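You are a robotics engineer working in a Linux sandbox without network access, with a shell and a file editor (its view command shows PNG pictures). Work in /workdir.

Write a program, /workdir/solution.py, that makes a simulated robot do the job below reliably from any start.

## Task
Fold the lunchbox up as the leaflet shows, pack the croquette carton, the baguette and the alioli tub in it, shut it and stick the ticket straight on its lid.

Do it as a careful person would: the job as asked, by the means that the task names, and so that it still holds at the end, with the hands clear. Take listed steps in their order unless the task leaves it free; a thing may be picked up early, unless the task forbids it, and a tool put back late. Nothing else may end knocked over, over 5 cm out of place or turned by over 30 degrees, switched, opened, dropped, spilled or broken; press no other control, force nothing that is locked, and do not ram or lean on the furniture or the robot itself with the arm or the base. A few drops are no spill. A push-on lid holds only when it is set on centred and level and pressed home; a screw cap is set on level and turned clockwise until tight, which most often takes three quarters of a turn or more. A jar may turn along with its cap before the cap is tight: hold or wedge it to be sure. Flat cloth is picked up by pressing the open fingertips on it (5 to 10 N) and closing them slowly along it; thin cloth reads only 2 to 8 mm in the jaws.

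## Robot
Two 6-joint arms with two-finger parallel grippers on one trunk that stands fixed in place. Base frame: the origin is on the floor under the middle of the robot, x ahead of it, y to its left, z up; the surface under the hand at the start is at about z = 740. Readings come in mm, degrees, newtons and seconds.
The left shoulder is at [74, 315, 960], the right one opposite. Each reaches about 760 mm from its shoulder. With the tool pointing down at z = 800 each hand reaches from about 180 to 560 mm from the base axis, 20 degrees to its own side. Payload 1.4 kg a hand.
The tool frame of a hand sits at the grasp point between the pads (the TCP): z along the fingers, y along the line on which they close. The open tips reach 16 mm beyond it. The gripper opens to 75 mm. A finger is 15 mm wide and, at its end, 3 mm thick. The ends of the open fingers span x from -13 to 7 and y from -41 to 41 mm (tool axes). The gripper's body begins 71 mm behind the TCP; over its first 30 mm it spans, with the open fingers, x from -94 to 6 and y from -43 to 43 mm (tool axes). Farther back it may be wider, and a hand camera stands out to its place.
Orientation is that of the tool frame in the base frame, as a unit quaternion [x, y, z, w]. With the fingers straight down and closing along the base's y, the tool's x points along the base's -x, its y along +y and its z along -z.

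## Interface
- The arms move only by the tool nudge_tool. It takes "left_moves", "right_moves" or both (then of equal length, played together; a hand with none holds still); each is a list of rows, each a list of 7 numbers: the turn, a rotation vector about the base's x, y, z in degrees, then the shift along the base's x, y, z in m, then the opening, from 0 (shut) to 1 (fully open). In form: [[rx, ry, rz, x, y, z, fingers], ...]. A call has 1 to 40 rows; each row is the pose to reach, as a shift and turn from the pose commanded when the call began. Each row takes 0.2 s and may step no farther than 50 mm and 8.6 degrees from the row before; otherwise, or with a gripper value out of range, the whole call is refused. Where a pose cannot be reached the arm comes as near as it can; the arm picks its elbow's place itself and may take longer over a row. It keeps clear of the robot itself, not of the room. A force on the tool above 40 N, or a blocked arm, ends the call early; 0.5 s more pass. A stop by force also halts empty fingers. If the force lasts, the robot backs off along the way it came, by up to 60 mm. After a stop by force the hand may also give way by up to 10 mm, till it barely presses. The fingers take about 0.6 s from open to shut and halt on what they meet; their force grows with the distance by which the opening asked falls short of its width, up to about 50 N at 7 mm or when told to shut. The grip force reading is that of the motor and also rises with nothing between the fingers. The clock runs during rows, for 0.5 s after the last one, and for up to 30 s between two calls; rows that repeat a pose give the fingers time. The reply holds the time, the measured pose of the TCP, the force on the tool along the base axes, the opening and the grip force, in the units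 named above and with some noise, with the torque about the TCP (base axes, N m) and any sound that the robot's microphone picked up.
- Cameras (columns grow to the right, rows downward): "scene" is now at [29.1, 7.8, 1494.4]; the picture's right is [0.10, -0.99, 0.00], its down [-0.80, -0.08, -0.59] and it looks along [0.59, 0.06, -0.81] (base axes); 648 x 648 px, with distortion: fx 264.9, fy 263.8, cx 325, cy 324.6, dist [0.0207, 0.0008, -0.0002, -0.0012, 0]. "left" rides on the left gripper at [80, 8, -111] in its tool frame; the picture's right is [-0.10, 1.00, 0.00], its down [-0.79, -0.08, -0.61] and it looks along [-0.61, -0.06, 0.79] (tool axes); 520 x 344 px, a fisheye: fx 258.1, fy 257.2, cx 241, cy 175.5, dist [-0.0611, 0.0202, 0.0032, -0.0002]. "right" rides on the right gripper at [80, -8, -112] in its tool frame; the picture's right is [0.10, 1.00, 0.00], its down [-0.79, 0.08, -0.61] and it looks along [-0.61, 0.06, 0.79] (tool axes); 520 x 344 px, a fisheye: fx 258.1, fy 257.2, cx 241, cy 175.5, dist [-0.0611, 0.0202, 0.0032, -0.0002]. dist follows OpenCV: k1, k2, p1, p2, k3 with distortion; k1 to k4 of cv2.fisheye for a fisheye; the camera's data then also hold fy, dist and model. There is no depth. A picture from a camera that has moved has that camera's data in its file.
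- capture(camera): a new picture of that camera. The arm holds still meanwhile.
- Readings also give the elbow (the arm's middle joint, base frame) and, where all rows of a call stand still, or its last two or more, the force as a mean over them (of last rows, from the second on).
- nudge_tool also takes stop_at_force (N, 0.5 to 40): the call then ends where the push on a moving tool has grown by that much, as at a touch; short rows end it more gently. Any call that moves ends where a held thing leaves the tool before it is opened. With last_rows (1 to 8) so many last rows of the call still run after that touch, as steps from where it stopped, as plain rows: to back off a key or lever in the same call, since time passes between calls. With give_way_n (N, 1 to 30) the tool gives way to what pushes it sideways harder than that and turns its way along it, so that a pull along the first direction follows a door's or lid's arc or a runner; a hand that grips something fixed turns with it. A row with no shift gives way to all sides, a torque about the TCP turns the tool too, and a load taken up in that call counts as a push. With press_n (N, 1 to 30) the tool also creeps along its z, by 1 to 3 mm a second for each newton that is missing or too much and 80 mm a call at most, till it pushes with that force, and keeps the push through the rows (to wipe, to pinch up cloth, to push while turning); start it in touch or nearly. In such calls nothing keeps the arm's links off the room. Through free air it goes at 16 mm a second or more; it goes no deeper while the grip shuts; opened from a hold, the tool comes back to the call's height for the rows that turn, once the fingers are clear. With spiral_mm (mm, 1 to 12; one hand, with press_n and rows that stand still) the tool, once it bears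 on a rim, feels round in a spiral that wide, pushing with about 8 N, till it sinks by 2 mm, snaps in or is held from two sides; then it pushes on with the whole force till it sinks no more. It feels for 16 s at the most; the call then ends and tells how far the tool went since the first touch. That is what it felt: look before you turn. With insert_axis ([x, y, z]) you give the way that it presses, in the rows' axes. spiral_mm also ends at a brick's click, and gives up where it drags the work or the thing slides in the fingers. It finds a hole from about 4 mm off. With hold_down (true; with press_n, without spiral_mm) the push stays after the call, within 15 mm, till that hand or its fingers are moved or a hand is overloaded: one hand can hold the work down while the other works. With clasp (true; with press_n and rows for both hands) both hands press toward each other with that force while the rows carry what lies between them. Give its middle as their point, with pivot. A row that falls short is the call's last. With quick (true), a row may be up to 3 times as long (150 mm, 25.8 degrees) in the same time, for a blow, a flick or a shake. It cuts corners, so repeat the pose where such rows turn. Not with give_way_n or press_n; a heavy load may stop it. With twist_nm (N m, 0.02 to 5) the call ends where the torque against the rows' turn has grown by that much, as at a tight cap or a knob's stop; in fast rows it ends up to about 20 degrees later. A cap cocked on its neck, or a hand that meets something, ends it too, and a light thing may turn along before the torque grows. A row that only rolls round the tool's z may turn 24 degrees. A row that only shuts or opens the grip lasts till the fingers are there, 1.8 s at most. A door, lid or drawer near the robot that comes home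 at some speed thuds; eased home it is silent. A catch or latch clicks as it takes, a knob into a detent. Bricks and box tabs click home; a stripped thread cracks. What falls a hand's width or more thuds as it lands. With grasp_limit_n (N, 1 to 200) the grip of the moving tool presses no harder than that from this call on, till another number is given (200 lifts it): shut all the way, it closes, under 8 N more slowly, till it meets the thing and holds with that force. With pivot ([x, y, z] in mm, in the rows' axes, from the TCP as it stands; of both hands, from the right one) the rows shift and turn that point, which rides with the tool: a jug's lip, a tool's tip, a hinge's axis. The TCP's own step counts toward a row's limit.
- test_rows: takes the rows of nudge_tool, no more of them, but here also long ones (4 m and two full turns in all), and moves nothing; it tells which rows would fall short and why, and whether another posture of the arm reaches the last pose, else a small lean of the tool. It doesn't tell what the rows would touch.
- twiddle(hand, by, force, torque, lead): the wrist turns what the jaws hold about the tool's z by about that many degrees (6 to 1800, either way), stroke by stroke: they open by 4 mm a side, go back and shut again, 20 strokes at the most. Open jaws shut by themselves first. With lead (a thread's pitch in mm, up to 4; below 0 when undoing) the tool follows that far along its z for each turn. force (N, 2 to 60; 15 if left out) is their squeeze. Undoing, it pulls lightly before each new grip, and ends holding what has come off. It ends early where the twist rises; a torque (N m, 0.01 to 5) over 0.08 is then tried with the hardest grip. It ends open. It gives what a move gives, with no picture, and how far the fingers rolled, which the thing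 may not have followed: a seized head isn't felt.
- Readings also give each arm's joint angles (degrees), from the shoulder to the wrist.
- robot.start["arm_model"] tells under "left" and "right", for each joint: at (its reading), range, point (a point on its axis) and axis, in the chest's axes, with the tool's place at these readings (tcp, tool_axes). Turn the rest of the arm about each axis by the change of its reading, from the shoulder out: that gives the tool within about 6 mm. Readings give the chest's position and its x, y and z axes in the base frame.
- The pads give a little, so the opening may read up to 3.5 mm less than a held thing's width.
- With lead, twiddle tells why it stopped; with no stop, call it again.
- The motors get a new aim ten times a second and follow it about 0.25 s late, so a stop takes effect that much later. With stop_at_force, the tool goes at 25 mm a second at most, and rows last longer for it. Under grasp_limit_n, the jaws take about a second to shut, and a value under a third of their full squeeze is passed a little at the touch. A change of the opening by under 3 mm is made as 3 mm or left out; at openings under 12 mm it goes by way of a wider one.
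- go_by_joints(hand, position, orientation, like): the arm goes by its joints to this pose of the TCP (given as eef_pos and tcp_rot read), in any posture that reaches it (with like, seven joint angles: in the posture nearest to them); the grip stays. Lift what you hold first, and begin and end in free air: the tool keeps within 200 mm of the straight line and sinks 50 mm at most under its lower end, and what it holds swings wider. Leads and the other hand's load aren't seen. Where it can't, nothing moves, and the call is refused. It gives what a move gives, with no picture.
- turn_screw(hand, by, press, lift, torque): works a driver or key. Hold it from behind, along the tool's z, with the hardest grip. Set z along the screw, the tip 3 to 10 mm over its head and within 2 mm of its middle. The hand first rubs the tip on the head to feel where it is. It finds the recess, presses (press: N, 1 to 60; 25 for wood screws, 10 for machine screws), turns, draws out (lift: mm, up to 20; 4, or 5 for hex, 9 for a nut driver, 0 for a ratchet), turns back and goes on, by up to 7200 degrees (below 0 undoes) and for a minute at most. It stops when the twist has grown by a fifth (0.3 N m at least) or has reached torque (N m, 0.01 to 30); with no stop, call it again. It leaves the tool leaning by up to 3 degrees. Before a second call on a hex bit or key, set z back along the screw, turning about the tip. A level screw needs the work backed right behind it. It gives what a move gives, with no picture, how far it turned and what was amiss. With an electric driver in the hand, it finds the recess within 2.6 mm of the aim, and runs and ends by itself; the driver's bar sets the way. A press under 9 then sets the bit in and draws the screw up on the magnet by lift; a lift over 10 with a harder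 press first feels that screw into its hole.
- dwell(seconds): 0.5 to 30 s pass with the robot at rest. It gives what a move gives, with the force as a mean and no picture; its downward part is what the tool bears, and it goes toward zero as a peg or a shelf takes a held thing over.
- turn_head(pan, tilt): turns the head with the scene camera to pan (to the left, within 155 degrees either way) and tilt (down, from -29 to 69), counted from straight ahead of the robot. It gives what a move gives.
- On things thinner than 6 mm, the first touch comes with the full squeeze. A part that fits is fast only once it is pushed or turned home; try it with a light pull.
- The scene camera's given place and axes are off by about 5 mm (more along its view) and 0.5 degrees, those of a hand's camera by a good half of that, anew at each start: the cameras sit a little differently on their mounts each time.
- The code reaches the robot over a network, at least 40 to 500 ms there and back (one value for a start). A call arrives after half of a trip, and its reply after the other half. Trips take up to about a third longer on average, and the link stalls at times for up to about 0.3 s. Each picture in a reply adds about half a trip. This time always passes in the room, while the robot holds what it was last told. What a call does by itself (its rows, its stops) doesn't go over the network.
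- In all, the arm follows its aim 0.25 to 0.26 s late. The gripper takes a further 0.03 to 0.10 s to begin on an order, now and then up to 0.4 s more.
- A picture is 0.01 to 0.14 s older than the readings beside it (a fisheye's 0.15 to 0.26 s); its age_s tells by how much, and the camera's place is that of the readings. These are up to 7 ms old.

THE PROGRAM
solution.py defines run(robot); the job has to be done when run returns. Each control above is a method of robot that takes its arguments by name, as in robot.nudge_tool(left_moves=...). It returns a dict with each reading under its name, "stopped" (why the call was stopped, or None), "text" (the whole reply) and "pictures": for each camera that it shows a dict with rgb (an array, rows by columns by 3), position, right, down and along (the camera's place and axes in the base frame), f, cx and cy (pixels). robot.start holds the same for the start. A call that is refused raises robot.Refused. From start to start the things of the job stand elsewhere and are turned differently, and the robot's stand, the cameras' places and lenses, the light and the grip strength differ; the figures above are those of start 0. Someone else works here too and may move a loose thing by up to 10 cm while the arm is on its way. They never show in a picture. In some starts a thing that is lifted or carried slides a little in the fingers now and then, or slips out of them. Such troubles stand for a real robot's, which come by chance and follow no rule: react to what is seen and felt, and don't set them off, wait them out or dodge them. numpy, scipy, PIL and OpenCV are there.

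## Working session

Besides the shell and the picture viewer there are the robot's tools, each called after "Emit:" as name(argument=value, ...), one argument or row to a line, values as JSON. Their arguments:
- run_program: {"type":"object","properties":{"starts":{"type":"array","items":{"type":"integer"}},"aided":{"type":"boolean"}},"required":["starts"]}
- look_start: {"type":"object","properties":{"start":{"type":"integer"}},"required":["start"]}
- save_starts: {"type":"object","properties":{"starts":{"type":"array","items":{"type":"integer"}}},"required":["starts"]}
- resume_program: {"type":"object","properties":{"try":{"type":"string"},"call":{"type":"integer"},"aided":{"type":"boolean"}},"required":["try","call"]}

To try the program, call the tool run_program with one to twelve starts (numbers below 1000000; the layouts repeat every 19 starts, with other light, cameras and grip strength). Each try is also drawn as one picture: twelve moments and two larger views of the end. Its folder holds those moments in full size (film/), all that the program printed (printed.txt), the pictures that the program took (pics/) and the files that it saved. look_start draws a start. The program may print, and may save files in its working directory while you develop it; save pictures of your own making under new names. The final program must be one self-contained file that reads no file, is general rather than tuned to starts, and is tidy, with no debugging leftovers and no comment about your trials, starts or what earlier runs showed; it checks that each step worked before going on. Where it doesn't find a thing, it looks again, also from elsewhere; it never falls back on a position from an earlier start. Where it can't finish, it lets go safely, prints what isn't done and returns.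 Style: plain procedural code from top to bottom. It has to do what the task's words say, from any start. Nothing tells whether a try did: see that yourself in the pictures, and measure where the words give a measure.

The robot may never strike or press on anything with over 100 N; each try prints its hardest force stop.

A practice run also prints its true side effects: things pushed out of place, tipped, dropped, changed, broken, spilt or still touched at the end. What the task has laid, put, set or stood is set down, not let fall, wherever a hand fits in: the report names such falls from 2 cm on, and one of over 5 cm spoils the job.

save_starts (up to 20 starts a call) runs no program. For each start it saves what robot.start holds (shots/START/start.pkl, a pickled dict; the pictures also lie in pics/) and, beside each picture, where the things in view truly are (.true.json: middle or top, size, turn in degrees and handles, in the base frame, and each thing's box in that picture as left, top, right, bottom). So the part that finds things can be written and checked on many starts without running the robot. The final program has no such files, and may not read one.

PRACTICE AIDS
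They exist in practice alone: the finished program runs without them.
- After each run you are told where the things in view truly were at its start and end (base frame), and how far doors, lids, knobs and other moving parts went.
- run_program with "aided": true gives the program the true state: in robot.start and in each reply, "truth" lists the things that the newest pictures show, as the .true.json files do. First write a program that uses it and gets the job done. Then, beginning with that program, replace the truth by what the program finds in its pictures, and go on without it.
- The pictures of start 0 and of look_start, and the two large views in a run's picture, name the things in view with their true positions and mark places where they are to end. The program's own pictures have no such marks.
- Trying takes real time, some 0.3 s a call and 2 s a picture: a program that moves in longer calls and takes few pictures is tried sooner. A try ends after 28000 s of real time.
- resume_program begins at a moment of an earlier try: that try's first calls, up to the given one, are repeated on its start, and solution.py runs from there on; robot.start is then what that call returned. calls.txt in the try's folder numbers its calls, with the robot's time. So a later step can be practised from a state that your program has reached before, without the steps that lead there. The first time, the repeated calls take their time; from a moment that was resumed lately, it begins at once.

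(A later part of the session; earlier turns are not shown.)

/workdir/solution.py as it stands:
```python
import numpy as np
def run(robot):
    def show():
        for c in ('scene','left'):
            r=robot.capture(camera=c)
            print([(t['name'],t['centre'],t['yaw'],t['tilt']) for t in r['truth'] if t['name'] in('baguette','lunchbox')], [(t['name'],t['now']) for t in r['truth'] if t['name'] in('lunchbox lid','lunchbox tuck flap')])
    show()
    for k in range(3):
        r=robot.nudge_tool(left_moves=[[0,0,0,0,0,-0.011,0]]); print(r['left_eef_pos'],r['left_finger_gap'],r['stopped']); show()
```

```bash
cd /workdir && python3 mk.py --trouble 5 && cat src/c_sight.py src/c_track.py
```

```text
# ---------------------------------------------------------------- seeing

def project(view, points, pose=None):
    p, R = pose or view["pose"]
    x, y, z = ((points - p) @ R).T
    k = view["dist"]
    if view["model"] == "fisheye":
        r = np.hypot(x, y) + 1e-9
        angle = np.arctan2(r, z)
        scale = angle * np.polyval([*k[::-1], 1], angle ** 2) / r
        x, y = x * scale, y * scale
    else:
        x, y = x / np.maximum(z, 1), y / np.maximum(z, 1)
        r2 = x * x + y * y
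        scale = np.polyval([k[4], k[1], k[0], 1], np.minimum(r2, 4)) + 2 * k[2] * y + 2 * k[3] * x
        x, y = x * scale + k[3] * r2, y * scale + k[2] * r2
    return np.c_[view["f"] * x + view["cx"], view["fy"] * y + view["cy"]]


def camera_pose(view, calibration=None):
    camera = view["camera"]
    c = S[camera]["calibration"] if calibration is None else calibration
    if camera == "scene":
        return view["position"] + view["axes"] @ c[3:], view["axes"] @ rot(c[:3])
    (p, R), (shift, turn) = true_chain(camera, view["q"], c)[:2], S[camera]["mount"]
    return p + R @ (shift - TIP + c[9:12]), R @ rot(c[6:9]) @ turn


def block(low, high, count=4):
    return np.stack(np.meshgrid(*np.linspace(low, high, count).T), -1).reshape(-1, 3)


def hand_shapes(gap):
    """Clouds of points in the tool's frame for the two fingers, their rail, the wrist, the camera's stalk and the camera."""
    half, rail = gap / 2, max(45, gap / 2 + 18)
    finger = np.concatenate([block((max(z - 19, -80), half, z), (7, half + min(8 - 0.3 * z, 24), z), 2) for z in np.linspace(-70, 16, 7)])
    return [finger, finger * [1, -1, 1], block((-96, -rail, -100), (7, rail, -69)), block((-76, -32, -240), (-12, 32, -85)),
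            block((-10, -10, -132), (75, 10, -108)), block((70, -26, -136), (106, 26, -100))]


def robot_parts(camera):
    """Clouds of points whose hulls cover the robot."""
    parts = []
    for hand in HANDS:
        p, R, joints, axes = true_chain(hand, S[hand]["q"])
        parts += [(shape - TIP) @ R.T + p for shape in hand_shapes(gap_of(hand))[:3 if hand == camera else 6]]
        arm = [*joints[1:3], joints[2] + 60 * unit(cross(joints[3] - joints[2], axes[2])), *joints[3:5]]
        if hand != camera:
            parts += [np.concatenate([block(q - 33, q + 33, 2) for q in np.linspace(a, b, 5)]) for a, b in zip(arm, arm[1:])]
    return parts + [block((-100, y, 850), (160, y + 100, 868)) for y in range(-500, 500, 100)]


def snap(camera):
    """A picture, with its camera's pose, how light and how card-coloured it is, and what the robot hides."""
    view = dict(S["robot"].capture(camera=camera)["pictures"][camera], camera=camera, q=S[camera].get("q"))
    view["axes"] = camera_axes(view)
    view["pose"] = eye, axes = camera_pose(view)
    red, green, blue = np.log(cv2.GaussianBlur(view["rgb"].astype(np.float32), (0, 0), 0.7) + 3).transpose(2, 0, 1)
    hidden = cv2.morphologyEx(np.uint8(view["rgb"].max(2) < 20), cv2.MORPH_OPEN, np.ones((5, 5)))
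    for part in robot_parts(camera):
        part = part[unit(part - eye) @ axes[:, 2] > 0.2]
        if len(part) > 2:
            cv2.fillConvexPoly(hidden, cv2.convexHull(np.int32(project(view, part).round())), 1)
    tone, margin = green - blue - 0.45 * (red - green), 9 if camera in HANDS else 3
    return dict(view, light=green, white=blue, tone=tone, crust=tone + 0.15 * green, hidden=cv2.dilate(hidden, np.ones((margin, margin))))


def sample(image, pixels, outside=0.0):
    return map_coordinates(image, [pixels[..., 1], pixels[..., 0]], order=int(image.dtype != np.uint8), cval=outside)


def plan_view(view, key, low, high, height, step):
    """The picture laid on a level plane, its rows along x and its columns along y, and where it is clear."""
    x, y = np.meshgrid(np.arange(low[0], high[0], step), np.arange(low[1], high[1], step), indexing="ij")
    pixels = project(view, np.c_[x.ravel(), y.ravel(), np.full(x.size, TABLE + height)]).reshape(*x.shape, 2)
    return sample(view[key], pixels), 1 - sample(view["hidden"], pixels, 1).astype(np.float32)


def find_steps(view, key, pixels, normals, reach, least, either=False):
    """For each pixel, how far along its normal the picture falls off, and whether it does so clearly."""
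    offsets = np.arange(-reach - 3, reach + 3.1, 0.5)
    line = pixels[:, None] + offsets[:, None] * normals[:, None]
    beside = (normals[:, ::-1] * [1, -1])[:, None]
    profile = sum(sample(view[key], line + k * beside) for k in (-1, 0, 1)) / 3
    clear = sample(view["hidden"], line, 1) == 0
    fall = (profile[:, :-6] - profile[:, 6:]) * (clear[:, :-6] & clear[:, 6:])
    fall, offsets = np.abs(fall) if either else fall, offsets[3:-3]
    best = np.argmax((np.minimum(fall, 2 * least + 0.2 * fall) * np.exp(-0.35 * (offsets / reach) ** 2))[:, 3:-3], 1) + 3
    near = np.take_along_axis(fall, best[:, None] + np.arange(-3, 4), 1)
    weights = np.maximum(near - 0.6 * near[:, 3:4], 0) + 1e-9
    shown = clear[:, clear.shape[1] // 2]
    return offsets[best] + 0.5 * weights @ np.arange(-3, 4) / weights.sum(1), (near[:, 3] > least) & shown, shown


def picture_normals(view, points, tangents, outward, pose=None):
    pixels = project(view, points, pose)
    normals = unit(project(view, points + tangents, pose) - pixels)[:, ::-1] * [1, -1]
    return pixels, normals * np.sign(((project(view, points + outward, pose) - pixels) * normals).sum(1))[:, None]


def match_box(view, pose, frames, reach):
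    """Pairs the rims that stand out against the background with the steps in colour near them."""
    points = box_rims(frames)
    outward = np.concatenate([o @ R.T for (_, o), (R, _) in zip(RIMS, frames)])
    faces = np.concatenate([np.tile(R[:, 2], (len(o), 1)) for (_, o), (R, _) in zip(RIMS, frames)])
    tangents = cross(faces, outward)
    away = unit(cross(unit(points - pose[0]), tangents))
    away *= np.sign((away * outward).sum(1))[:, None]
    thickness = 1.5 * faces * np.clip(5 * (faces * away).sum(1), -1, 1)[:, None]
    free = (points - pose[0]) @ pose[1][:, 2] > 30
    for beyond in (2.5, 7):
        free &= first_hit(frames, pose[0], points + beyond * away - pose[0])[1] < 0
    index = np.flatnonzero(free)
    pixels, normals = picture_normals(view, (points + thickness)[index], tangents[index], away[index], pose)
    offsets, found, shown = find_steps(view, "tone", pixels, normals, reach, 0.045)
    return dict(index=index[found], thickness=thickness[index[found]], normals=normals[found],
                pixels=(pixels + (offsets[:, None] + 0.25) * normals)[found], shown=shown.sum())


def box_errors(view, pose, points, match):
    return ((project(view, points[match["index"]] + match["thickness"], pose) - match["pixels"]) * match["normals"]).sum(1)


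def improve(errors, x, spread, scale):
    """Two robust least-squares steps for unknowns x that are thought to lie within spread of zero."""
    for _ in range(2):
        e = errors(x)
        J = np.array([(errors(x + d) - e) / 0.01 for d in 0.01 * np.eye(len(x))])
        weighted = J * 0.15 / (scale ** 2 + e ** 2)
        x = x - np.linalg.solve(weighted @ J.T + np.diag(spread ** -2.0), weighted @ e + x / spread ** 2)
    return x


def search_box(view, reach, turn):
    """How well and where, so far and so much turned from its last place, the box as it is folded fits the card's colour best."""
    step, best = 5, (0, S["box"])
    low = S["box"][:2] - reach
    tone, clear = plan_view(view, "tone", low - (220, 300), low + 2 * reach + (400, 300), 0, step)
    tone = np.clip(tone, 0.1, 0.24) * clear
    cells = np.stack(np.meshgrid(np.arange(-220, 400, step), np.arange(-300, 300, step), 0, indexing="ij"), -1)[:, :, 0]
    rays = (cells + above(S["box"], 0) - view["pose"][0]).reshape(-1, 3)
    for yaw in S["box"][2] + np.arange(-turn, turn + 1, 3):
        frames = panel_frames(vec(*S["box"][:2], yaw), S["folds"])
        inside = np.float32(first_hit(frames, view["pose"][0], rays)[1] >= 0).reshape(cells.shape[:2])
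        score = 0
        for sign, band in ((1, inside - cv2.erode(inside, np.ones((15, 15)))), (-1, cv2.dilate(inside, np.ones((9, 9))) - inside)):
            count = cv2.matchTemplate(clear, band, cv2.TM_CCORR)
            score = score + sign * cv2.matchTemplate(tone, band, cv2.TM_CCORR) / (count + 1) - (count < 0.5 * band.sum())
        if score.max() > best[0]:
            best = (score.max(), vec(*(low + step * np.array(np.unravel_index(score.argmax(), score.shape))), yaw))
    return best


def calibrate_scene():
    """Finds the flat blank, and by its outline how the scene camera sits."""
    park(*HANDS)
    S["box"] = vec(350, 0, 0)
    view = snap("scene")
    box, x = search_box(view, 300, 48)[1], np.zeros(9)

    def errors(x):
        return box_errors(view, camera_pose(view, x[3:]), box_rims(panel_frames(box + x[:3], {})), match)

    for reach in (6, 4, 2, 2):
        match = match_box(view, camera_pose(view, x[3:]), panel_frames(box + x[:3], {}), reach)
        x = improve(errors, x, vec(50, 50, 10, 0.4, 0.4, 0.4, 3, 3, 8), max(0.5, reach / 6))
    S["box"], S["scene"]["calibration"] = box + x[:3], x[3:]
    require((np.abs(errors(x)) < 1).sum() > max(100, 0.6 * match["shown"]), "the flat lunchbox was not found")
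    S["seen"] = (S["box"], {})


# Places from which a hand looks at the blank: ahead, to its own side, height, turn, swing and tilt.
TOUR = [(-30, 200, 200, 20, 20, 0), (-30, 120, 190, 0, 5, 0), (-40, 0, 110, 0, 0, 0), (10, -30, 130, 0, 30, 12), (0, 60, 120, -40, 15, 0),
        (70, 90, 110, 0, 0, -20), (-20, 100, 130, 0, 40, 0), (-40, 70, 100, 90, 0, 0), (-20, 10, 130, 90, 0, 55), (-40, 50, 130, 90, 25, -25),
        (20, 110, 150, 90, 42, 0), (130, 260, 170, 80, 10, 45), (60, 340, 170, 70, 30, 0), (-60, 280, 160, 50, 10, 0)]


def fit_arm(hand, views):
    frames, x = panel_frames(S["box"], {}), np.zeros(18)
    points = box_rims(frames)

    def errors(x):
        return np.concatenate([box_errors(v, camera_pose(v, USUAL_CALIBRATION + x), points, m) for v, m in zip(views, matches)])

    for reach in (40, 30, 20, 12, 6, 3, 3):
        matches = [match_box(v, camera_pose(v, USUAL_CALIBRATION + x), frames, reach) for v in views]
        x = improve(errors, x, CALIBRATION_SPREAD, max(0.7, reach / 6))
    probe("arm", x.round(1), (np.abs(errors(x)) < 1).sum(), sum(m["shown"] for m in matches))
    require((np.abs(errors(x)) < 1).sum() > 0.5 * sum(m["shown"] for m in matches), "its pictures do not fit the flat lunchbox")
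    S[hand].update(calibration=USUAL_CALIBRATION + x, calibrated=True)


def calibrate_arm(hand):
    """Has the hand look at the flat blank from many places, to learn where its fingertips and camera really are."""
    s, box, views = SIDE[hand], S["box"], []
    centre = vec(np.clip(box[0], 355, 400), np.clip(box[1], -50, 50), TABLE)
    for ahead, aside, height, turn, swing, tilt in TOUR:
        go(hand, way(centre + vec(ahead, s * aside, height), attitude(180 - s * turn, swing, s * tilt), speed=250), way(rows=3))
        views.append(snap(hand))
    calibrate_scene()
    require(norm(S["box"] - box) < 2.5, "the lunchbox was moved meanwhile")
    fit_arm(hand, views)


# ---------------------------------------------------------------- following the lunchbox

def add_rays(view):
    """Gives a view a grid of rays around the lunchbox, with how card-like it is along each and how its light steps between them."""
    eye, axes = view["pose"]
    step = 0.4 if view["camera"] == "scene" else 1.3
    a, b = np.mgrid[-60:60:step, -60:60:step]
    angle = np.hypot(a, b) + 1e-9
    rays = np.stack([a / angle * sin(angle), b / angle * sin(angle), cos(angle)], -1) @ axes.T
    used = norm(cross(rays, at(50, 0, 0) - eye)) < 320
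    used[used] = sample(view["hidden"], project(view, eye + 500 * rays[used]), 1) == 0
    rays, index = rays[used], np.cumsum(used).reshape(used.shape) - 1
    pairs = np.concatenate([np.stack([i[:-1], i[1:]])[:, u[:-1] & u[1:]] for i, u in ((index, used), (index.T, used.T))], 1)
    tone, light = (sample(view[key], project(view, eye + 500 * rays)) for key in ("tone", "light"))
    on_card = first_hit(panel_frames(S["box"], S["folds"]), eye, rays)[1] >= 0
    least = np.clip(np.percentile(np.r_[tone[on_card], 0.24], 70) - 0.07, 0.145, 0.22)
    return dict(view, rays=rays, lights=light, pairs=pairs, cardness=np.clip((tone - least) / 0.04, -1, 1),
                contrast=np.minimum(np.abs(light[pairs[0]] - light[pairs[1]]) / 0.6, 1) - 0.2)


def misfit(views, box, folds):
    """Low when the panels cover all that is card, are evenly lit, and end where the light steps."""
    frames, total = panel_frames(box, folds), 0
    for view in views:
        panel = first_hit(frames, view["pose"][0], view["rays"])[1]
        total -= view["contrast"][np.not_equal(*panel[view["pairs"]])].sum()
        panel, light, cardness = (a[panel >= 0] for a in (panel, view["lights"], view["cardness"]))
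        mean = np.bincount(panel, light, 1) / (np.bincount(panel, None, 1) + 1e-9)
        total += (0.75 * np.minimum(np.abs(light - mean[panel]), 0.4) - 0.06 - cardness).sum()
    return total


def place_roughly(views):
    steps = np.r_[np.eye(3), -np.eye(3)] * (1, 1, 0.4)
    least = misfit(views, S["box"], S["folds"])
    for size in (10, 4):
        for _ in range(12):
            scores = [misfit(views, S["box"] + size * step, S["folds"]) for step in steps]
            if min(scores) > least - 10:
                break
            least, S["box"] = min(scores), S["box"] + size * steps[np.argmin(scores)]


def fold_roughly(views, name):
    def score(angle):
        return misfit(views, S["box"], {**S["folds"], name: angle}) + 0.05 * abs(angle - fold(name))

    top = 45 if name == "base" else 109 if name.endswith(("ear", "wing", "tuck", "inner")) else 91
    bottom = -18 if name == "lid" else 0
    angle = min((fold(name), *range(bottom, top, 6)), key=score)
    S["folds"][name] = min(np.clip(angle + vec(0, -2, 2), bottom, top), key=score)


def fit_box(views, names):
    """Fits the place and the folds to the box's outline, and tells which share of that outline is found."""
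    def state(x):
        return box + x[:3], {**folds, **{name: folds[name] + change for name, change in zip(folds, x[3:])}}

    def poses(x):
        return [(p + R @ c[3:], R @ rot(c[:3])) for (p, R), c in zip((v["pose"] for v in views), x[3 + len(folds):].reshape(-1, 6))]

    def errors(x):
        points = box_rims(panel_frames(*state(x)))
        return np.concatenate([box_errors(v, pose, points, m) * v["sharpness"] for v, pose, m in zip(views, poses(x), matches)])

    box, folds = S["box"], S["folds"]
    spread = np.concatenate([(10, 10, 5), [6 if name in names else 0.01 if name in S["locked"] else 2 for name in folds],
                             *[np.repeat((0.02, 0.2) if v["camera"] == "scene" else (0.25, 0.8), 3) for v in views]])
    x = np.zeros(len(spread))
    for v in views:
        v["sharpness"] = 1 if v["camera"] == "scene" else 0.4
    for reach in (3, 2, 1.5):
        matches = [match_box(v, pose, panel_frames(*state(x)), reach / v["sharpness"]) for v, pose in zip(views, poses(x))]
        x = improve(errors, x, spread, 0.5)
    S["box"], S["folds"] = state(x)
    return (np.abs(errors(x)) < 1).sum() / (20 + sum(m["shown"] for m in matches))


def take_views():
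    take(S["robot"].dwell(seconds=0.5))
    return [snap(camera) for camera in ("scene", *HANDS) if camera == "scene" or norm(S[camera]["force"][:3]) < 4]


def fit_views(views, names, rounds):
    """Fits the place and the named folds to the views, and tells which share of the outline is found."""
    views = [add_rays(view) for view in views]
    for count in range(rounds + 1):
        if count:
            place_roughly(views)
        for name in names:
            fold_roughly(views, name)
    return fit_box(views, names)


def accept(share):
    probe("share", round(share, 2))
    require(share > 0.55, "the lunchbox is not where and as it should be")
    S["seen"] = (S["box"], dict(S["folds"]))


def look(*names, leeway=25):
    """Sees where the lunchbox is and how far the named panels are folded. Half folded, it may tip back unless it is held down."""
    before = S["box"]
    tipping = fold("back") > 15 and fold("right outer") < 80 and all(S[hand]["force"][2] > -4 for hand in HANDS)
    accept(fit_views(take_views(), ("base",) * int(tipping) + names, 1))
    require(norm(S["box"] - before) < leeway, "the lunchbox has moved")


def survey():
    """Looks for the lunchbox afresh, as it was last seen, as it was last folded or tipped back, and from three sides at its folds."""
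    names = [name for name in PANELS if name in S["folds"] and name not in S["locked"]]
    box, seen = S["seen"][0], {**S["folds"], **{name: S["seen"][1].get(name, 0.0) for name in names}}
    guesses = [seen, {**S["folds"], **{name: 0.55 * fold(name) for name in names if fold(name) > seen[name] + 10}}]
    if fold("back") > 15 and not S["locked"]:
        guesses += [dict(guesses[1], base=base, back=back) for base, back in ((0, 40), (36, 36), (38, 80))]
    view, fits = snap("scene"), []
    for S["folds"] in guesses:
        S["box"] = box
        fits.append((*search_box(view, 160, 45), S["folds"]))
    fits.sort(key=lambda fit: -fit[0])
    S["box"] = fits[0][1]
    move({hand: [hover(hand, at(-50, SIDE[hand] * 240, 240), attitude(180 - 35 * SIDE[hand], 5))] for hand in HANDS})
    views, best = take_views(), (0, box, seen)
    for _, S["box"], S["folds"] in fits:
        if best[0] < 0.8:
            best = max(best, (fit_views(views, [name for name in PANELS if name in names or name == "base" and fold(name) > 5], 2), S["box"], S["folds"]), key=lambda fit: fit[0])
            probe("guess", _, best[0])
    share, S["box"], S["folds"] = best
    accept(share)


# ---------------------------------------------------------------- finding the other things

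# What sets each off from its ground, how high its outline lies, how square that outline is, and how well it has to match.
LOOKS = {"baguette": ("crust", 11, 2.6, 0.55), "croquette carton": ("white", 32, 20, 0.89), "alioli tub": ("white", 43, 2, 0.89),
         "ticket": ("white", 75, 20, 0.89)}


def slopes(image):
    return np.array(np.gradient(cv2.GaussianBlur(np.float32(image), (0, 0), 1)))


def match_thing(view, name, middle, reach, yaws, step, raised=0.0):
    """The place within reach where the picture's slopes follow the thing's outline best, and how well (over 1 is good)."""
    (key, height, power, least), size = LOOKS[name], SIZES[name]
    low, margin = middle[:2] - reach - 72, int(72 / step)
    plan, clear = plan_view(view, key, low, middle[:2] + reach + 73, height + raised, step)
    clear = cv2.erode(clear, np.ones((3, 3)))
    field = slopes(plan) / step
    field *= clear / np.hypot(np.hypot(*field), 0.015)
    cells, best = step * np.moveaxis(np.mgrid[-margin:margin + 1, -margin:margin + 1], 0, -1), (-1, middle)
    for yaw in yaws:
        radius = (np.abs(cells @ turned(yaw)[:2, :2] / size[:2] * 2) ** power).sum(-1) ** (1 / power)
        outline = slopes(np.clip(0.5 + (1 - radius) * size[1] / 2 / step, 0, 1))
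        weight = np.hypot(*outline)
        score = sum(cv2.matchTemplate(f, o, cv2.TM_CCORR) for f, o in zip(field, outline))
        score /= least * (0.8 * cv2.matchTemplate(clear, weight, cv2.TM_CCORR) + 0.2 * weight.sum())
        if score.max() > best[0]:
            best = (score.max(), vec(*(low + step * (margin + np.array(np.unravel_index(score.argmax(), score.shape)))), yaw))
    return best


def find_thing(view, name, middle, reach, turn, raised=0.0):
    turns = np.zeros(1) if name == "alioli tub" else np.linspace(-1, 1, 31)
    place = match_thing(view, name, middle, reach, middle[2] + turn * turns, 2, raised)[1]
    score, place = match_thing(view, name, place, 4, place[2] + 5 * turns[::2], 1, raised)
    probe("match", view["camera"][0], name[:3], "%.2f" % score, place)
    return score, place


def note_thing(name, place):
    if name == "ticket":
        place = vec(*place[:2], wrapped(place[2], 180))
        S["things"]["feeder"] = place + 43 * vec(cos(place[2]), sin(place[2]), 0)
    S["things"][name] = place


def find_things(*names):
    """Looks for the things from the head; for one that is not seen, a hand goes to look from other places."""
    park(*HANDS)
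    view = snap("scene")
    for name in names:
        hand = "right" if name == "ticket" else "left"
        middle = vec(500, 300 * SIDE[hand], 0)
        score, place = find_thing(view, name, middle, 320, 90)
        for x, y in ((330, 230), (330, 450), (520, 400), (520, 180), (400, 0)):
            if score > 1:
                break
            lookout = vec(x, y * SIDE[hand], 0)
            go(hand, hover(hand, above(lookout, 240), attitude(180, -10)), way(rows=3))
            score, place = find_thing(snap("scene"), name, (middle + lookout) / 2, 320, 90)
            if score <= 1:
                score, place = find_thing(snap(hand), name, lookout + (60, 0, 0), 160, 90)
        require(score > 1, "the " + name + " was not found")
        note_thing(name, place)


def spot(hand, name):
    """Looks at the thing once more from close by. Glare may hide it there, so a place that the head has confirmed is not doubted again."""
    before = S["things"][name]
    take(S["robot"].dwell(seconds=0.5))
    for camera in (hand, "scene"):
        view = snap(camera)
        score, place = find_thing(view, name, before, 20, 12)
        if score > 1 and norm(place - before) < 16:
            note_thing(name, place)
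            return
        sight = unit(above(before, SIZES[name][2]) - view["pose"][0])
        if score > 0.6 and norm(cross(sight, above(place, 0) - above(before, 0))) < 8:
            return
    if norm((S["doubted"] - before)[:2]) > 10:
        S["doubted"] = before
        raise Trouble("the " + name + " has moved")
```

```bash
cd /workdir && python3 tmp/lg.py '089_start[3456][3582]' 12 9 'look|!!|survey|guess' | cut -c1-200; python3 tmp/lg.py '089_start5[358]' 8 22 | cut -c1-170
```

```text
## 089_start38
look e28 #355 [379,41,0] moved [-1,2,0] q0.88 | ERR [-1,0,0] right inner+8 left inner+10 right top-8 left top-9 left front ear+6 left back ear+7 right back ear+4 back29 front71 LBE86 LI12 LO34 LT16 RB
look e29 #368 [377,40,0] moved [-2,-1,0] q0.83 | ERR [-2,1,0] left inner+9 left front ear+6 right inner+8 left top-9 right top-8 left back ear+4 back38 base29 LBE83
look e30 #380 [378,43,-1] moved [1,3,0] q0.47 | ERR [0,4,0] left front ear+6 right top-8 left top-9 right inner+8 left inner+8 left back ear+3 back88 base.
!! close the right side: the lunchbox is not where and as it should be
guess #393 0.080471344 0.8923884514435696 | [1,0,0] LBE79 LFE84 LI2 LT25 RFE87 RI3 RT24 back. front. RBE.
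survey e31 #393 [379,38,0] moved [1,-5,0] q0.89 | ERR [-1,0,0] right inner+5 left inner+8 right top-7 left top-9 right front ear-5 left front ear+4 back34 front74 LI10 LT16 RFE82 RI8 RT18 LFE.
look e32 #399 [378,38,0] moved [-1,0,0] q0.89 | ERR [-1,0,0] right inner+6 left inner+9 right top-6 left top-8 right front ear-5 left front ear+4
look e33 #411 [379,37,-2] moved [1,-1,-1] q0.86 | ERR [-1,0,0] left front ear+4 right top-6 right front ear-5 right inner+6 left top-9 left inner+8 back87
look e34 #425 [406,4,0] moved [1,4,0] q0.89 | ERR [1,0,0] left back ear-10 left outer+3 left front ear-4 left top-9 left inner+8 right inner+5 front90
## 089_start43
look e21 #317 [375,0,0] moved [-1,1,0] q0.90 | ERR [-2,0,0] right inner+8 left inner+8 right top-10 left top-9 right back ear+6 left back ear+5 back28 front69 LBE84 LI12 LO35 LT16 RBE87 RFE86 RI11 RO3
look e22 #330 [373,-1,0] moved [-2,-1,0] q0.90 | ERR [-2,0,0] left inner+8 right inner+8 left top-9 right top-10 left back ear+3 back33 base33 RBE.
look e23 #342 [374,2,2] moved [1,2,2] q0.39 | ERR [2,5,0] right top-10 left top-8 left inner+8 right inner+8 left back ear+3 back89 front65 base.
!! close the right side: the lunchbox is not where and as it should be
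guess #355 0.10453936 0.9111969111969112 | [2,0,0] LBE80 LFE86 LI4 LO32 LT26 RI3 RT24 back. front.
survey e24 #355 [370,-3,1] moved [-4,-5,0] q0.91 | ERR [-2,0,0] left inner+6 right inner+7 left top-8 right top-11 right front ear-3 left front ear+6 back35 front69 LI9 LO35 LT18 RFE82 RI10 RT13 LFE.
look e25 #361 [370,-4,1] moved [-1,0,0] q0.92 | ERR [-3,0,0] right inner+8 left inner+6 right top-10 left top-7 right front ear-3 left front ear+6
look e26 #373 [369,-4,1] moved [-1,-1,0] q0.74 | ERR [-3,0,0] right outer+4 left front ear+6 right top-10 right front ear-3 right inner+8 left top-8 left inner+6 back87 LO32
look e27 #386 [397,-2,1] moved [-1,-2,1] q0.94 | ERR [0,0,0] left back ear-9 left outer+4 left front ear+3 left top-8 left inner+6 right inner+8 front90
## 089_start53
look e47 #486 [368,-10,2] moved [-1,0,0] q0.89 | ERR [-1,1,0] left inner+7 left top-6 left front ear+10 back30 front70 LBE81 LI11 LO34 LT18 RBE84 RFE87 RI11 RO35 RT17
look e48 #499 [367,-11,1] moved [-1,-1,-1] q0.90 | ERR [-1,1,0] left front ear+10 left inner+7 left top-6 right back ear-4 back33 base33
look e49 #509 [365,-11,1] moved [-1,0,1] q0.41 | ERR [-1,3,0] right back ear-5 left front ear+10 left top-7 left inner+6 back89 base.
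!! close the right side: the lunchbox is not where and as it should be
guess #522 0.10115455 0.9151670951156813 | [0,-1,0] LFE80 LI4 LT24 RT20 back. front. RBE.
survey e50 #522 [366,-14,1] moved [1,-3,0] q0.92 | ERR [0,1,0] right inner+3 left inner+6 right top-4 left top-7 left front ear+6 left back ear+3 back35 front72 LFE86 LI10 LT17 RT15
look e51 #528 [365,-14,2] moved [-1,0,0] q0.90 | ERR [-1,0,0] left inner+6 right inner+3 left top-6 right top-4 left front ear+6
look e52 #540 [366,-14,1] moved [0,0,-1] q0.72 | ERR [-1,1,1] left front ear+6 right top-4 right inner+3 left top-7 left inner+6 back88
look e53 #556 [394,-6,1] moved [-1,-6,1] q0.93 | ERR [1,0,0] left back ear-7 left outer+9 left top-7 left inner+6 right inner+4 front90
## 089_start55
look e37 #452 [373,4,0] q0.85 | ERR [0,-1,0] right inner+7 left inner+7 right top-8 left top-8 right back ear+4 back28 base17 front74 LBE79 LI11 LO36 LT13 RBE86 RI10 RO37 RT14
look e38 #464 [370,3,0] moved [-2,-1,0] q0.84 | ERR [0,0,0] left inner+7 right inner+7 left top-7 right top-8 front+4 back37 base27 RBE.
look e39 #476 [369,5,0] moved [-2,2,0] q0.48 | ERR [-2,3,0] right top-8 left top-8 left inner+7 right inner+7 back89 front70 base.
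!! close the right side: the lunchbox is not where and as it should be
guess #489 0.07794808 0.9070680628272252 | LI4 LT21 RI3 RT21 back. front.
survey e40 #489 [370,2,0] moved [1,-3,0] q0.91 | ERR [0,0,0] right inner+6 left inner+6 right top-8 left top-8 left front ear+6 back35 front73 LFE94 LI10 LT13 RFE86 RI9 RT13
look e41 #495 [369,2,0] q0.90 | ERR [0,0,0] right inner+7 left inner+7 right top-8 left top-8 left front ear+6
look e42 #507 [367,1,0] moved [-2,-1,0] q0.86 | ERR [-2,1,0] left front ear+6 right top-8 right inner+7 left top-8 left inner+7 back87
look e43 #522 [396,-1,0] moved [-1,-1,0] q0.91 | ERR [1,0,0] left back ear-10 left outer+5 left front ear+4 left top-8 left inner+7 right inner+7 front90
## 089_start58
look e39 #435 [370,1,1] moved [-1,1,0] q0.88 | ERR [-1,0,0] left inner+8 right inner+7 left top-8 right top-8 left front ear+6 right back ear+8 back30 front72 LBE82 LI11 LO38 LT12 RI11 RO35 RT19
look e40 #447 [368,-1,1] moved [-2,-2,0] q0.89 | ERR [-1,0,0] left front ear+6 right top-8 left top-9 left inner+8 right inner+7 back88
look e41 #463 [400,-3,1] moved [1,-3,1] q0.93 | ERR [1,0,0] left back ear-6 left outer+9 left top-9 left inner+8 right inner+9 front90
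look e42 #503 [401,-2,1] moved [2,1,0] q0.91 | ERR [0,0,0] left back ear-6 left outer+9 left top-9 right inner+7 left inner+8 RFE87 RI96 RO88 RT90
look e43 #510 [402,-1,1] q0.91 | ERR [0,0,0] left back ear-6 left outer+9 left top-9 right top-4 left inner+8 right inner+10
## 089_start62
look e24 #331 [377,-1,2] q0.89 | ERR [-2,0,0] right inner+6 left inner+7 right top-7 left top-6 front+6 right back ear+5 back29 base29 front76 LBE83 LFE86 LI11 LO37 LT12 RBE86 RFE86 RI10 RO37 RT14
look e25 #343 [377,-1,1] q0.91 | ERR [-2,0,0] left inner+7 right inner+6 left top-6 right top-7 front+6 RBE.
look e26 #355 [375,1,2] moved [-2,2,0] q0.45 | ERR [0,4,0] right top-7 left top-6 left inner+7 right inner+6 back89 front70 base.
!! close the right side: the lunchbox is not where and as it should be
guess #368 0.07230901 0.9347258485639687 | [1,0,0] LI4 LT19 RI4 RT21 back. front.
survey e27 #368 [374,-3,1] moved [0,-4,0] q0.93 | ERR [-1,0,0] right inner+6 left inner+5 right top-7 left top-5 back34 front72 LI10 LT13 RI10 RT14 LFE.
look e28 #374 [374,-3,1] moved [-1,0,0] q0.92 | ERR [-2,0,0] left inner+5 right inner+6 left top-5 right top-7
look e29 #386 [373,-3,0] moved [0,0,-1] q0.76 | ERR [-2,1,0] right top-7 left top-5 right inner+6 left inner+5 back87
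look e30 #402 [399,-2,0] moved [-2,-2,0] q0.93 | ERR [0,0,0] left back ear-8 left outer+8 left top-5 left inner+6 right inner+6 front90
## 089_start53
===== 8 fold the right front ear #312
look e29 #320 [420,-8,4] moved [0,-1,0] q0.89 | ERR [-1,0,0] back34 front71
slid #324 l [12,137,4]e[2,-1,1] r0F[5,-1,10] g 0.0 r [10,-135,3]e[2,0,0] r0F[4,0,8] g 0.0 | [14,-3,1]
look e30 #329 [377,-1,1] moved [12,-1,1] q0.87 | ERR [-1,1,0]
look e31 #334 [377,-1,1] q0.91 | ERR [-1,1,0]
anchored #335 l [21,61,3]e[1,3,-1] r1F[2,0,16] g 9.8 | [2,-1,0] back25 front68 LBE83
swept #341 r [-77,-86,42]e[-20,-10,-3] r4F[-3,-5,2] g 43.6 | [2,-1,0] front104 RFE3
clamped #342 r [-68,-80,43]e[-8,-8,-2] r2F[3,0,0] g 0.0 | [2,-1,0] front90
look e32 #346 [380,-4,2] moved [3,-2,1] q0.76 | ERR [-1,-1,0] left back ear+9 back+5 back31 front72 LBE.
!! fold the right front ear: it did not take
guess #359 0.09014271 0.9087301587301587 | LBE80 back. front.
survey e33 #359 [381,2,2] moved [1,6,0] q0.91 | ERR [0,0,0] back25 front72
look e34 #364 [381,2,2] q0.89 | ERR [-1,1,0]
slid #368 l [12,136,4]e[3,0,1] r0F[4,0,11] g 0.0 r [13,-136,3]e[3,1,0] r1F[6,1,10] g 0.0 | [8,-1,1] back. front.
look e35 #373 [372,0,1] moved [7,0,1] q0.88 | ERR [0,1,0] back26 front72
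look e36 #378 [372,0,1] q0.91 | ERR [-1,0,0]
anchored #379 l [17,62,3]e[-3,4,-1] r1F[1,1,16] g 9.6 | [1,0,0]
swept #385 r [-64,-79,44]e[-7,-3,-1] r2F[-2,-4,0] g 43.9 | [1,-1,0] RFE131
clamped #386 r [-61,-75,47]e[-1,-3,2] r1F[2,1,0] g 7.7 | front90 RFE172
look e37 #390 [371,0,0] moved [-1,0,0] q0.86 | ERR [-1,0,0] front72 RFE.
## 089_start55
===== 8 fold the right front ear #311
look e23 #317 [425,-6,2] q0.90 | ERR [0,0,0] back35 front72
slid #321 l [7,135,2]e[1,0,-1] r0F[4,1,9] g 0.0 r [10,-136,3]e[3,0,0] r1F[4,0,9] g 0.0 | [18,-1,0]
look e24 #326 [384,-2,0] moved [17,-2,0] q0.91 | ERR [-1,0,0]
look e25 #331 [385,-1,0] q0.90 | ERR [-1,0,0]
slid #335 l [8,134,3]e[1,-1,0] r0F[2,0,7] g 0.0 r [11,-135,3]e[3,1,0] r0F[4,-1,8] g 0.0 | [8,0,0]
look e26 #340 [375,0,0] moved [8,0,0] q0.89 | ERR [-1,0,0]
look e27 #345 [375,-1,0] q0.91 | ERR [0,0,0]
anchored #346 l [19,61,2]e[-1,3,-2] r1F[2,0,15] g 9.9 | [0,1,0] back26 LBE82
swept #352 r [-84,-113,47]e[-27,-36,2] r9F[-4,-10,5] g 43.9 | [0,1,0] front99 RFE15
clamped #353 r [-75,-114,47]e[-15,-42,2] r9F[2,-6,3] g 2.0 | [-2,2,-1] front92 RFE6
look e28 #357 [375,0,0] moved [0,1,0] q0.85 | ERR [0,-1,0] left back ear+9 front72 LBE.
!! fold the right front ear: it did not take
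guess #370 0.066261664 0.9018087855297158 | LBE77 back. front.
survey e29 #370 [375,4,0] moved [0,4,0] q0.90 | ERR [0,0,0] back25 front73
look e30 #375 [375,4,0] q0.92 | ERR [0,0,0]
anchored #376 l [15,60,2]e[-5,2,-2] r1F[1,-1,15] g 8.8 | front70 RFE.
swept #382 r [-64,-79,45]e[-8,-2,0] r1F[-2,-4,1] g 43.9 | back28 RFE129
clamped #383 r [-62,-75,47]e[-2,-3,2] r1F[2,1,1] g 7.5 | [-1,1,-1] front90 RFE172
look e31 #387 [374,4,-1] q0.86 | ERR [0,-1,0] front72 RFE.
## 089_start58
===== 8 fold the right front ear #293
look e25 #299 [418,-7,5] moved [0,-2,0] q0.89 | ERR [0,0,0] back35 front73 RBE94
slid #303 l [12,137,3]e[3,-1,0] r1F[4,0,12] g 0.0 r [11,-136,3]e[1,-1,0] r1F[4,-3,10] g 0.0 | [14,-2,2] back. front.
look e26 #308 [382,-3,1] moved [12,-3,1] q0.91 | ERR [-1,0,0] back34 front74
look e27 #313 [382,-2,1] q0.92 | ERR [0,0,0]
anchored #314 l [20,59,3]e[0,1,-1] r1F[1,-1,16] g 9.4 | back26 LBE86
swept #320 r [-77,-85,42]e[-20,-9,-3] r4F[-4,-4,0] g 43.7 | [1,0,0] front106 RFE4 RBE.
clamped #321 r [-70,-78,43]e[-10,-6,-2] r2F[2,1,-1] g 10.5 | [1,0,0] front96
look e28 #325 [385,-3,3] moved [4,-1,2] q0.87 | ERR [0,-1,0] left back ear+6 front74 RBE93 LBE.
!! fold the right front ear: it did not take
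guess #338 0.10788796 0.910039113428944 | [1,0,0] LBE82 back. front.
survey e29 #338 [386,1,3] moved [0,4,0] q0.91 | ERR [-1,0,0] back26 front73
look e30 #343 [386,1,3] q0.89 | ERR [0,0,0]
slid #347 l [11,136,4]e[0,0,1] r0F[2,0,9] g 0.0 r [12,-137,3]e[3,0,0] r0F[5,0,9] g 0.0 | [6,1,1] back. front.
look e31 #352 [375,0,1] moved [6,0,1] q0.89 | ERR [0,0,0] back26 front74
look e32 #357 [375,0,1] q0.90 | ERR [0,0,0]
anchored #358 l [17,60,3]e[-3,2,-1] r1F[0,0,17] g 9.8 |
swept #364 r [-66,-78,44]e[-9,-2,-1] r2F[-2,-3,0] g 44.5 | RFE132
clamped #365 r [-62,-75,47]e[-2,-3,2] r1F[3,0,0] g 7.4 | [0,1,0] front90 RFE172
look e33 #369 [374,0,1] moved [-1,0,0] q0.90 | ERR [-1,-1,0] front73 RFE.
```

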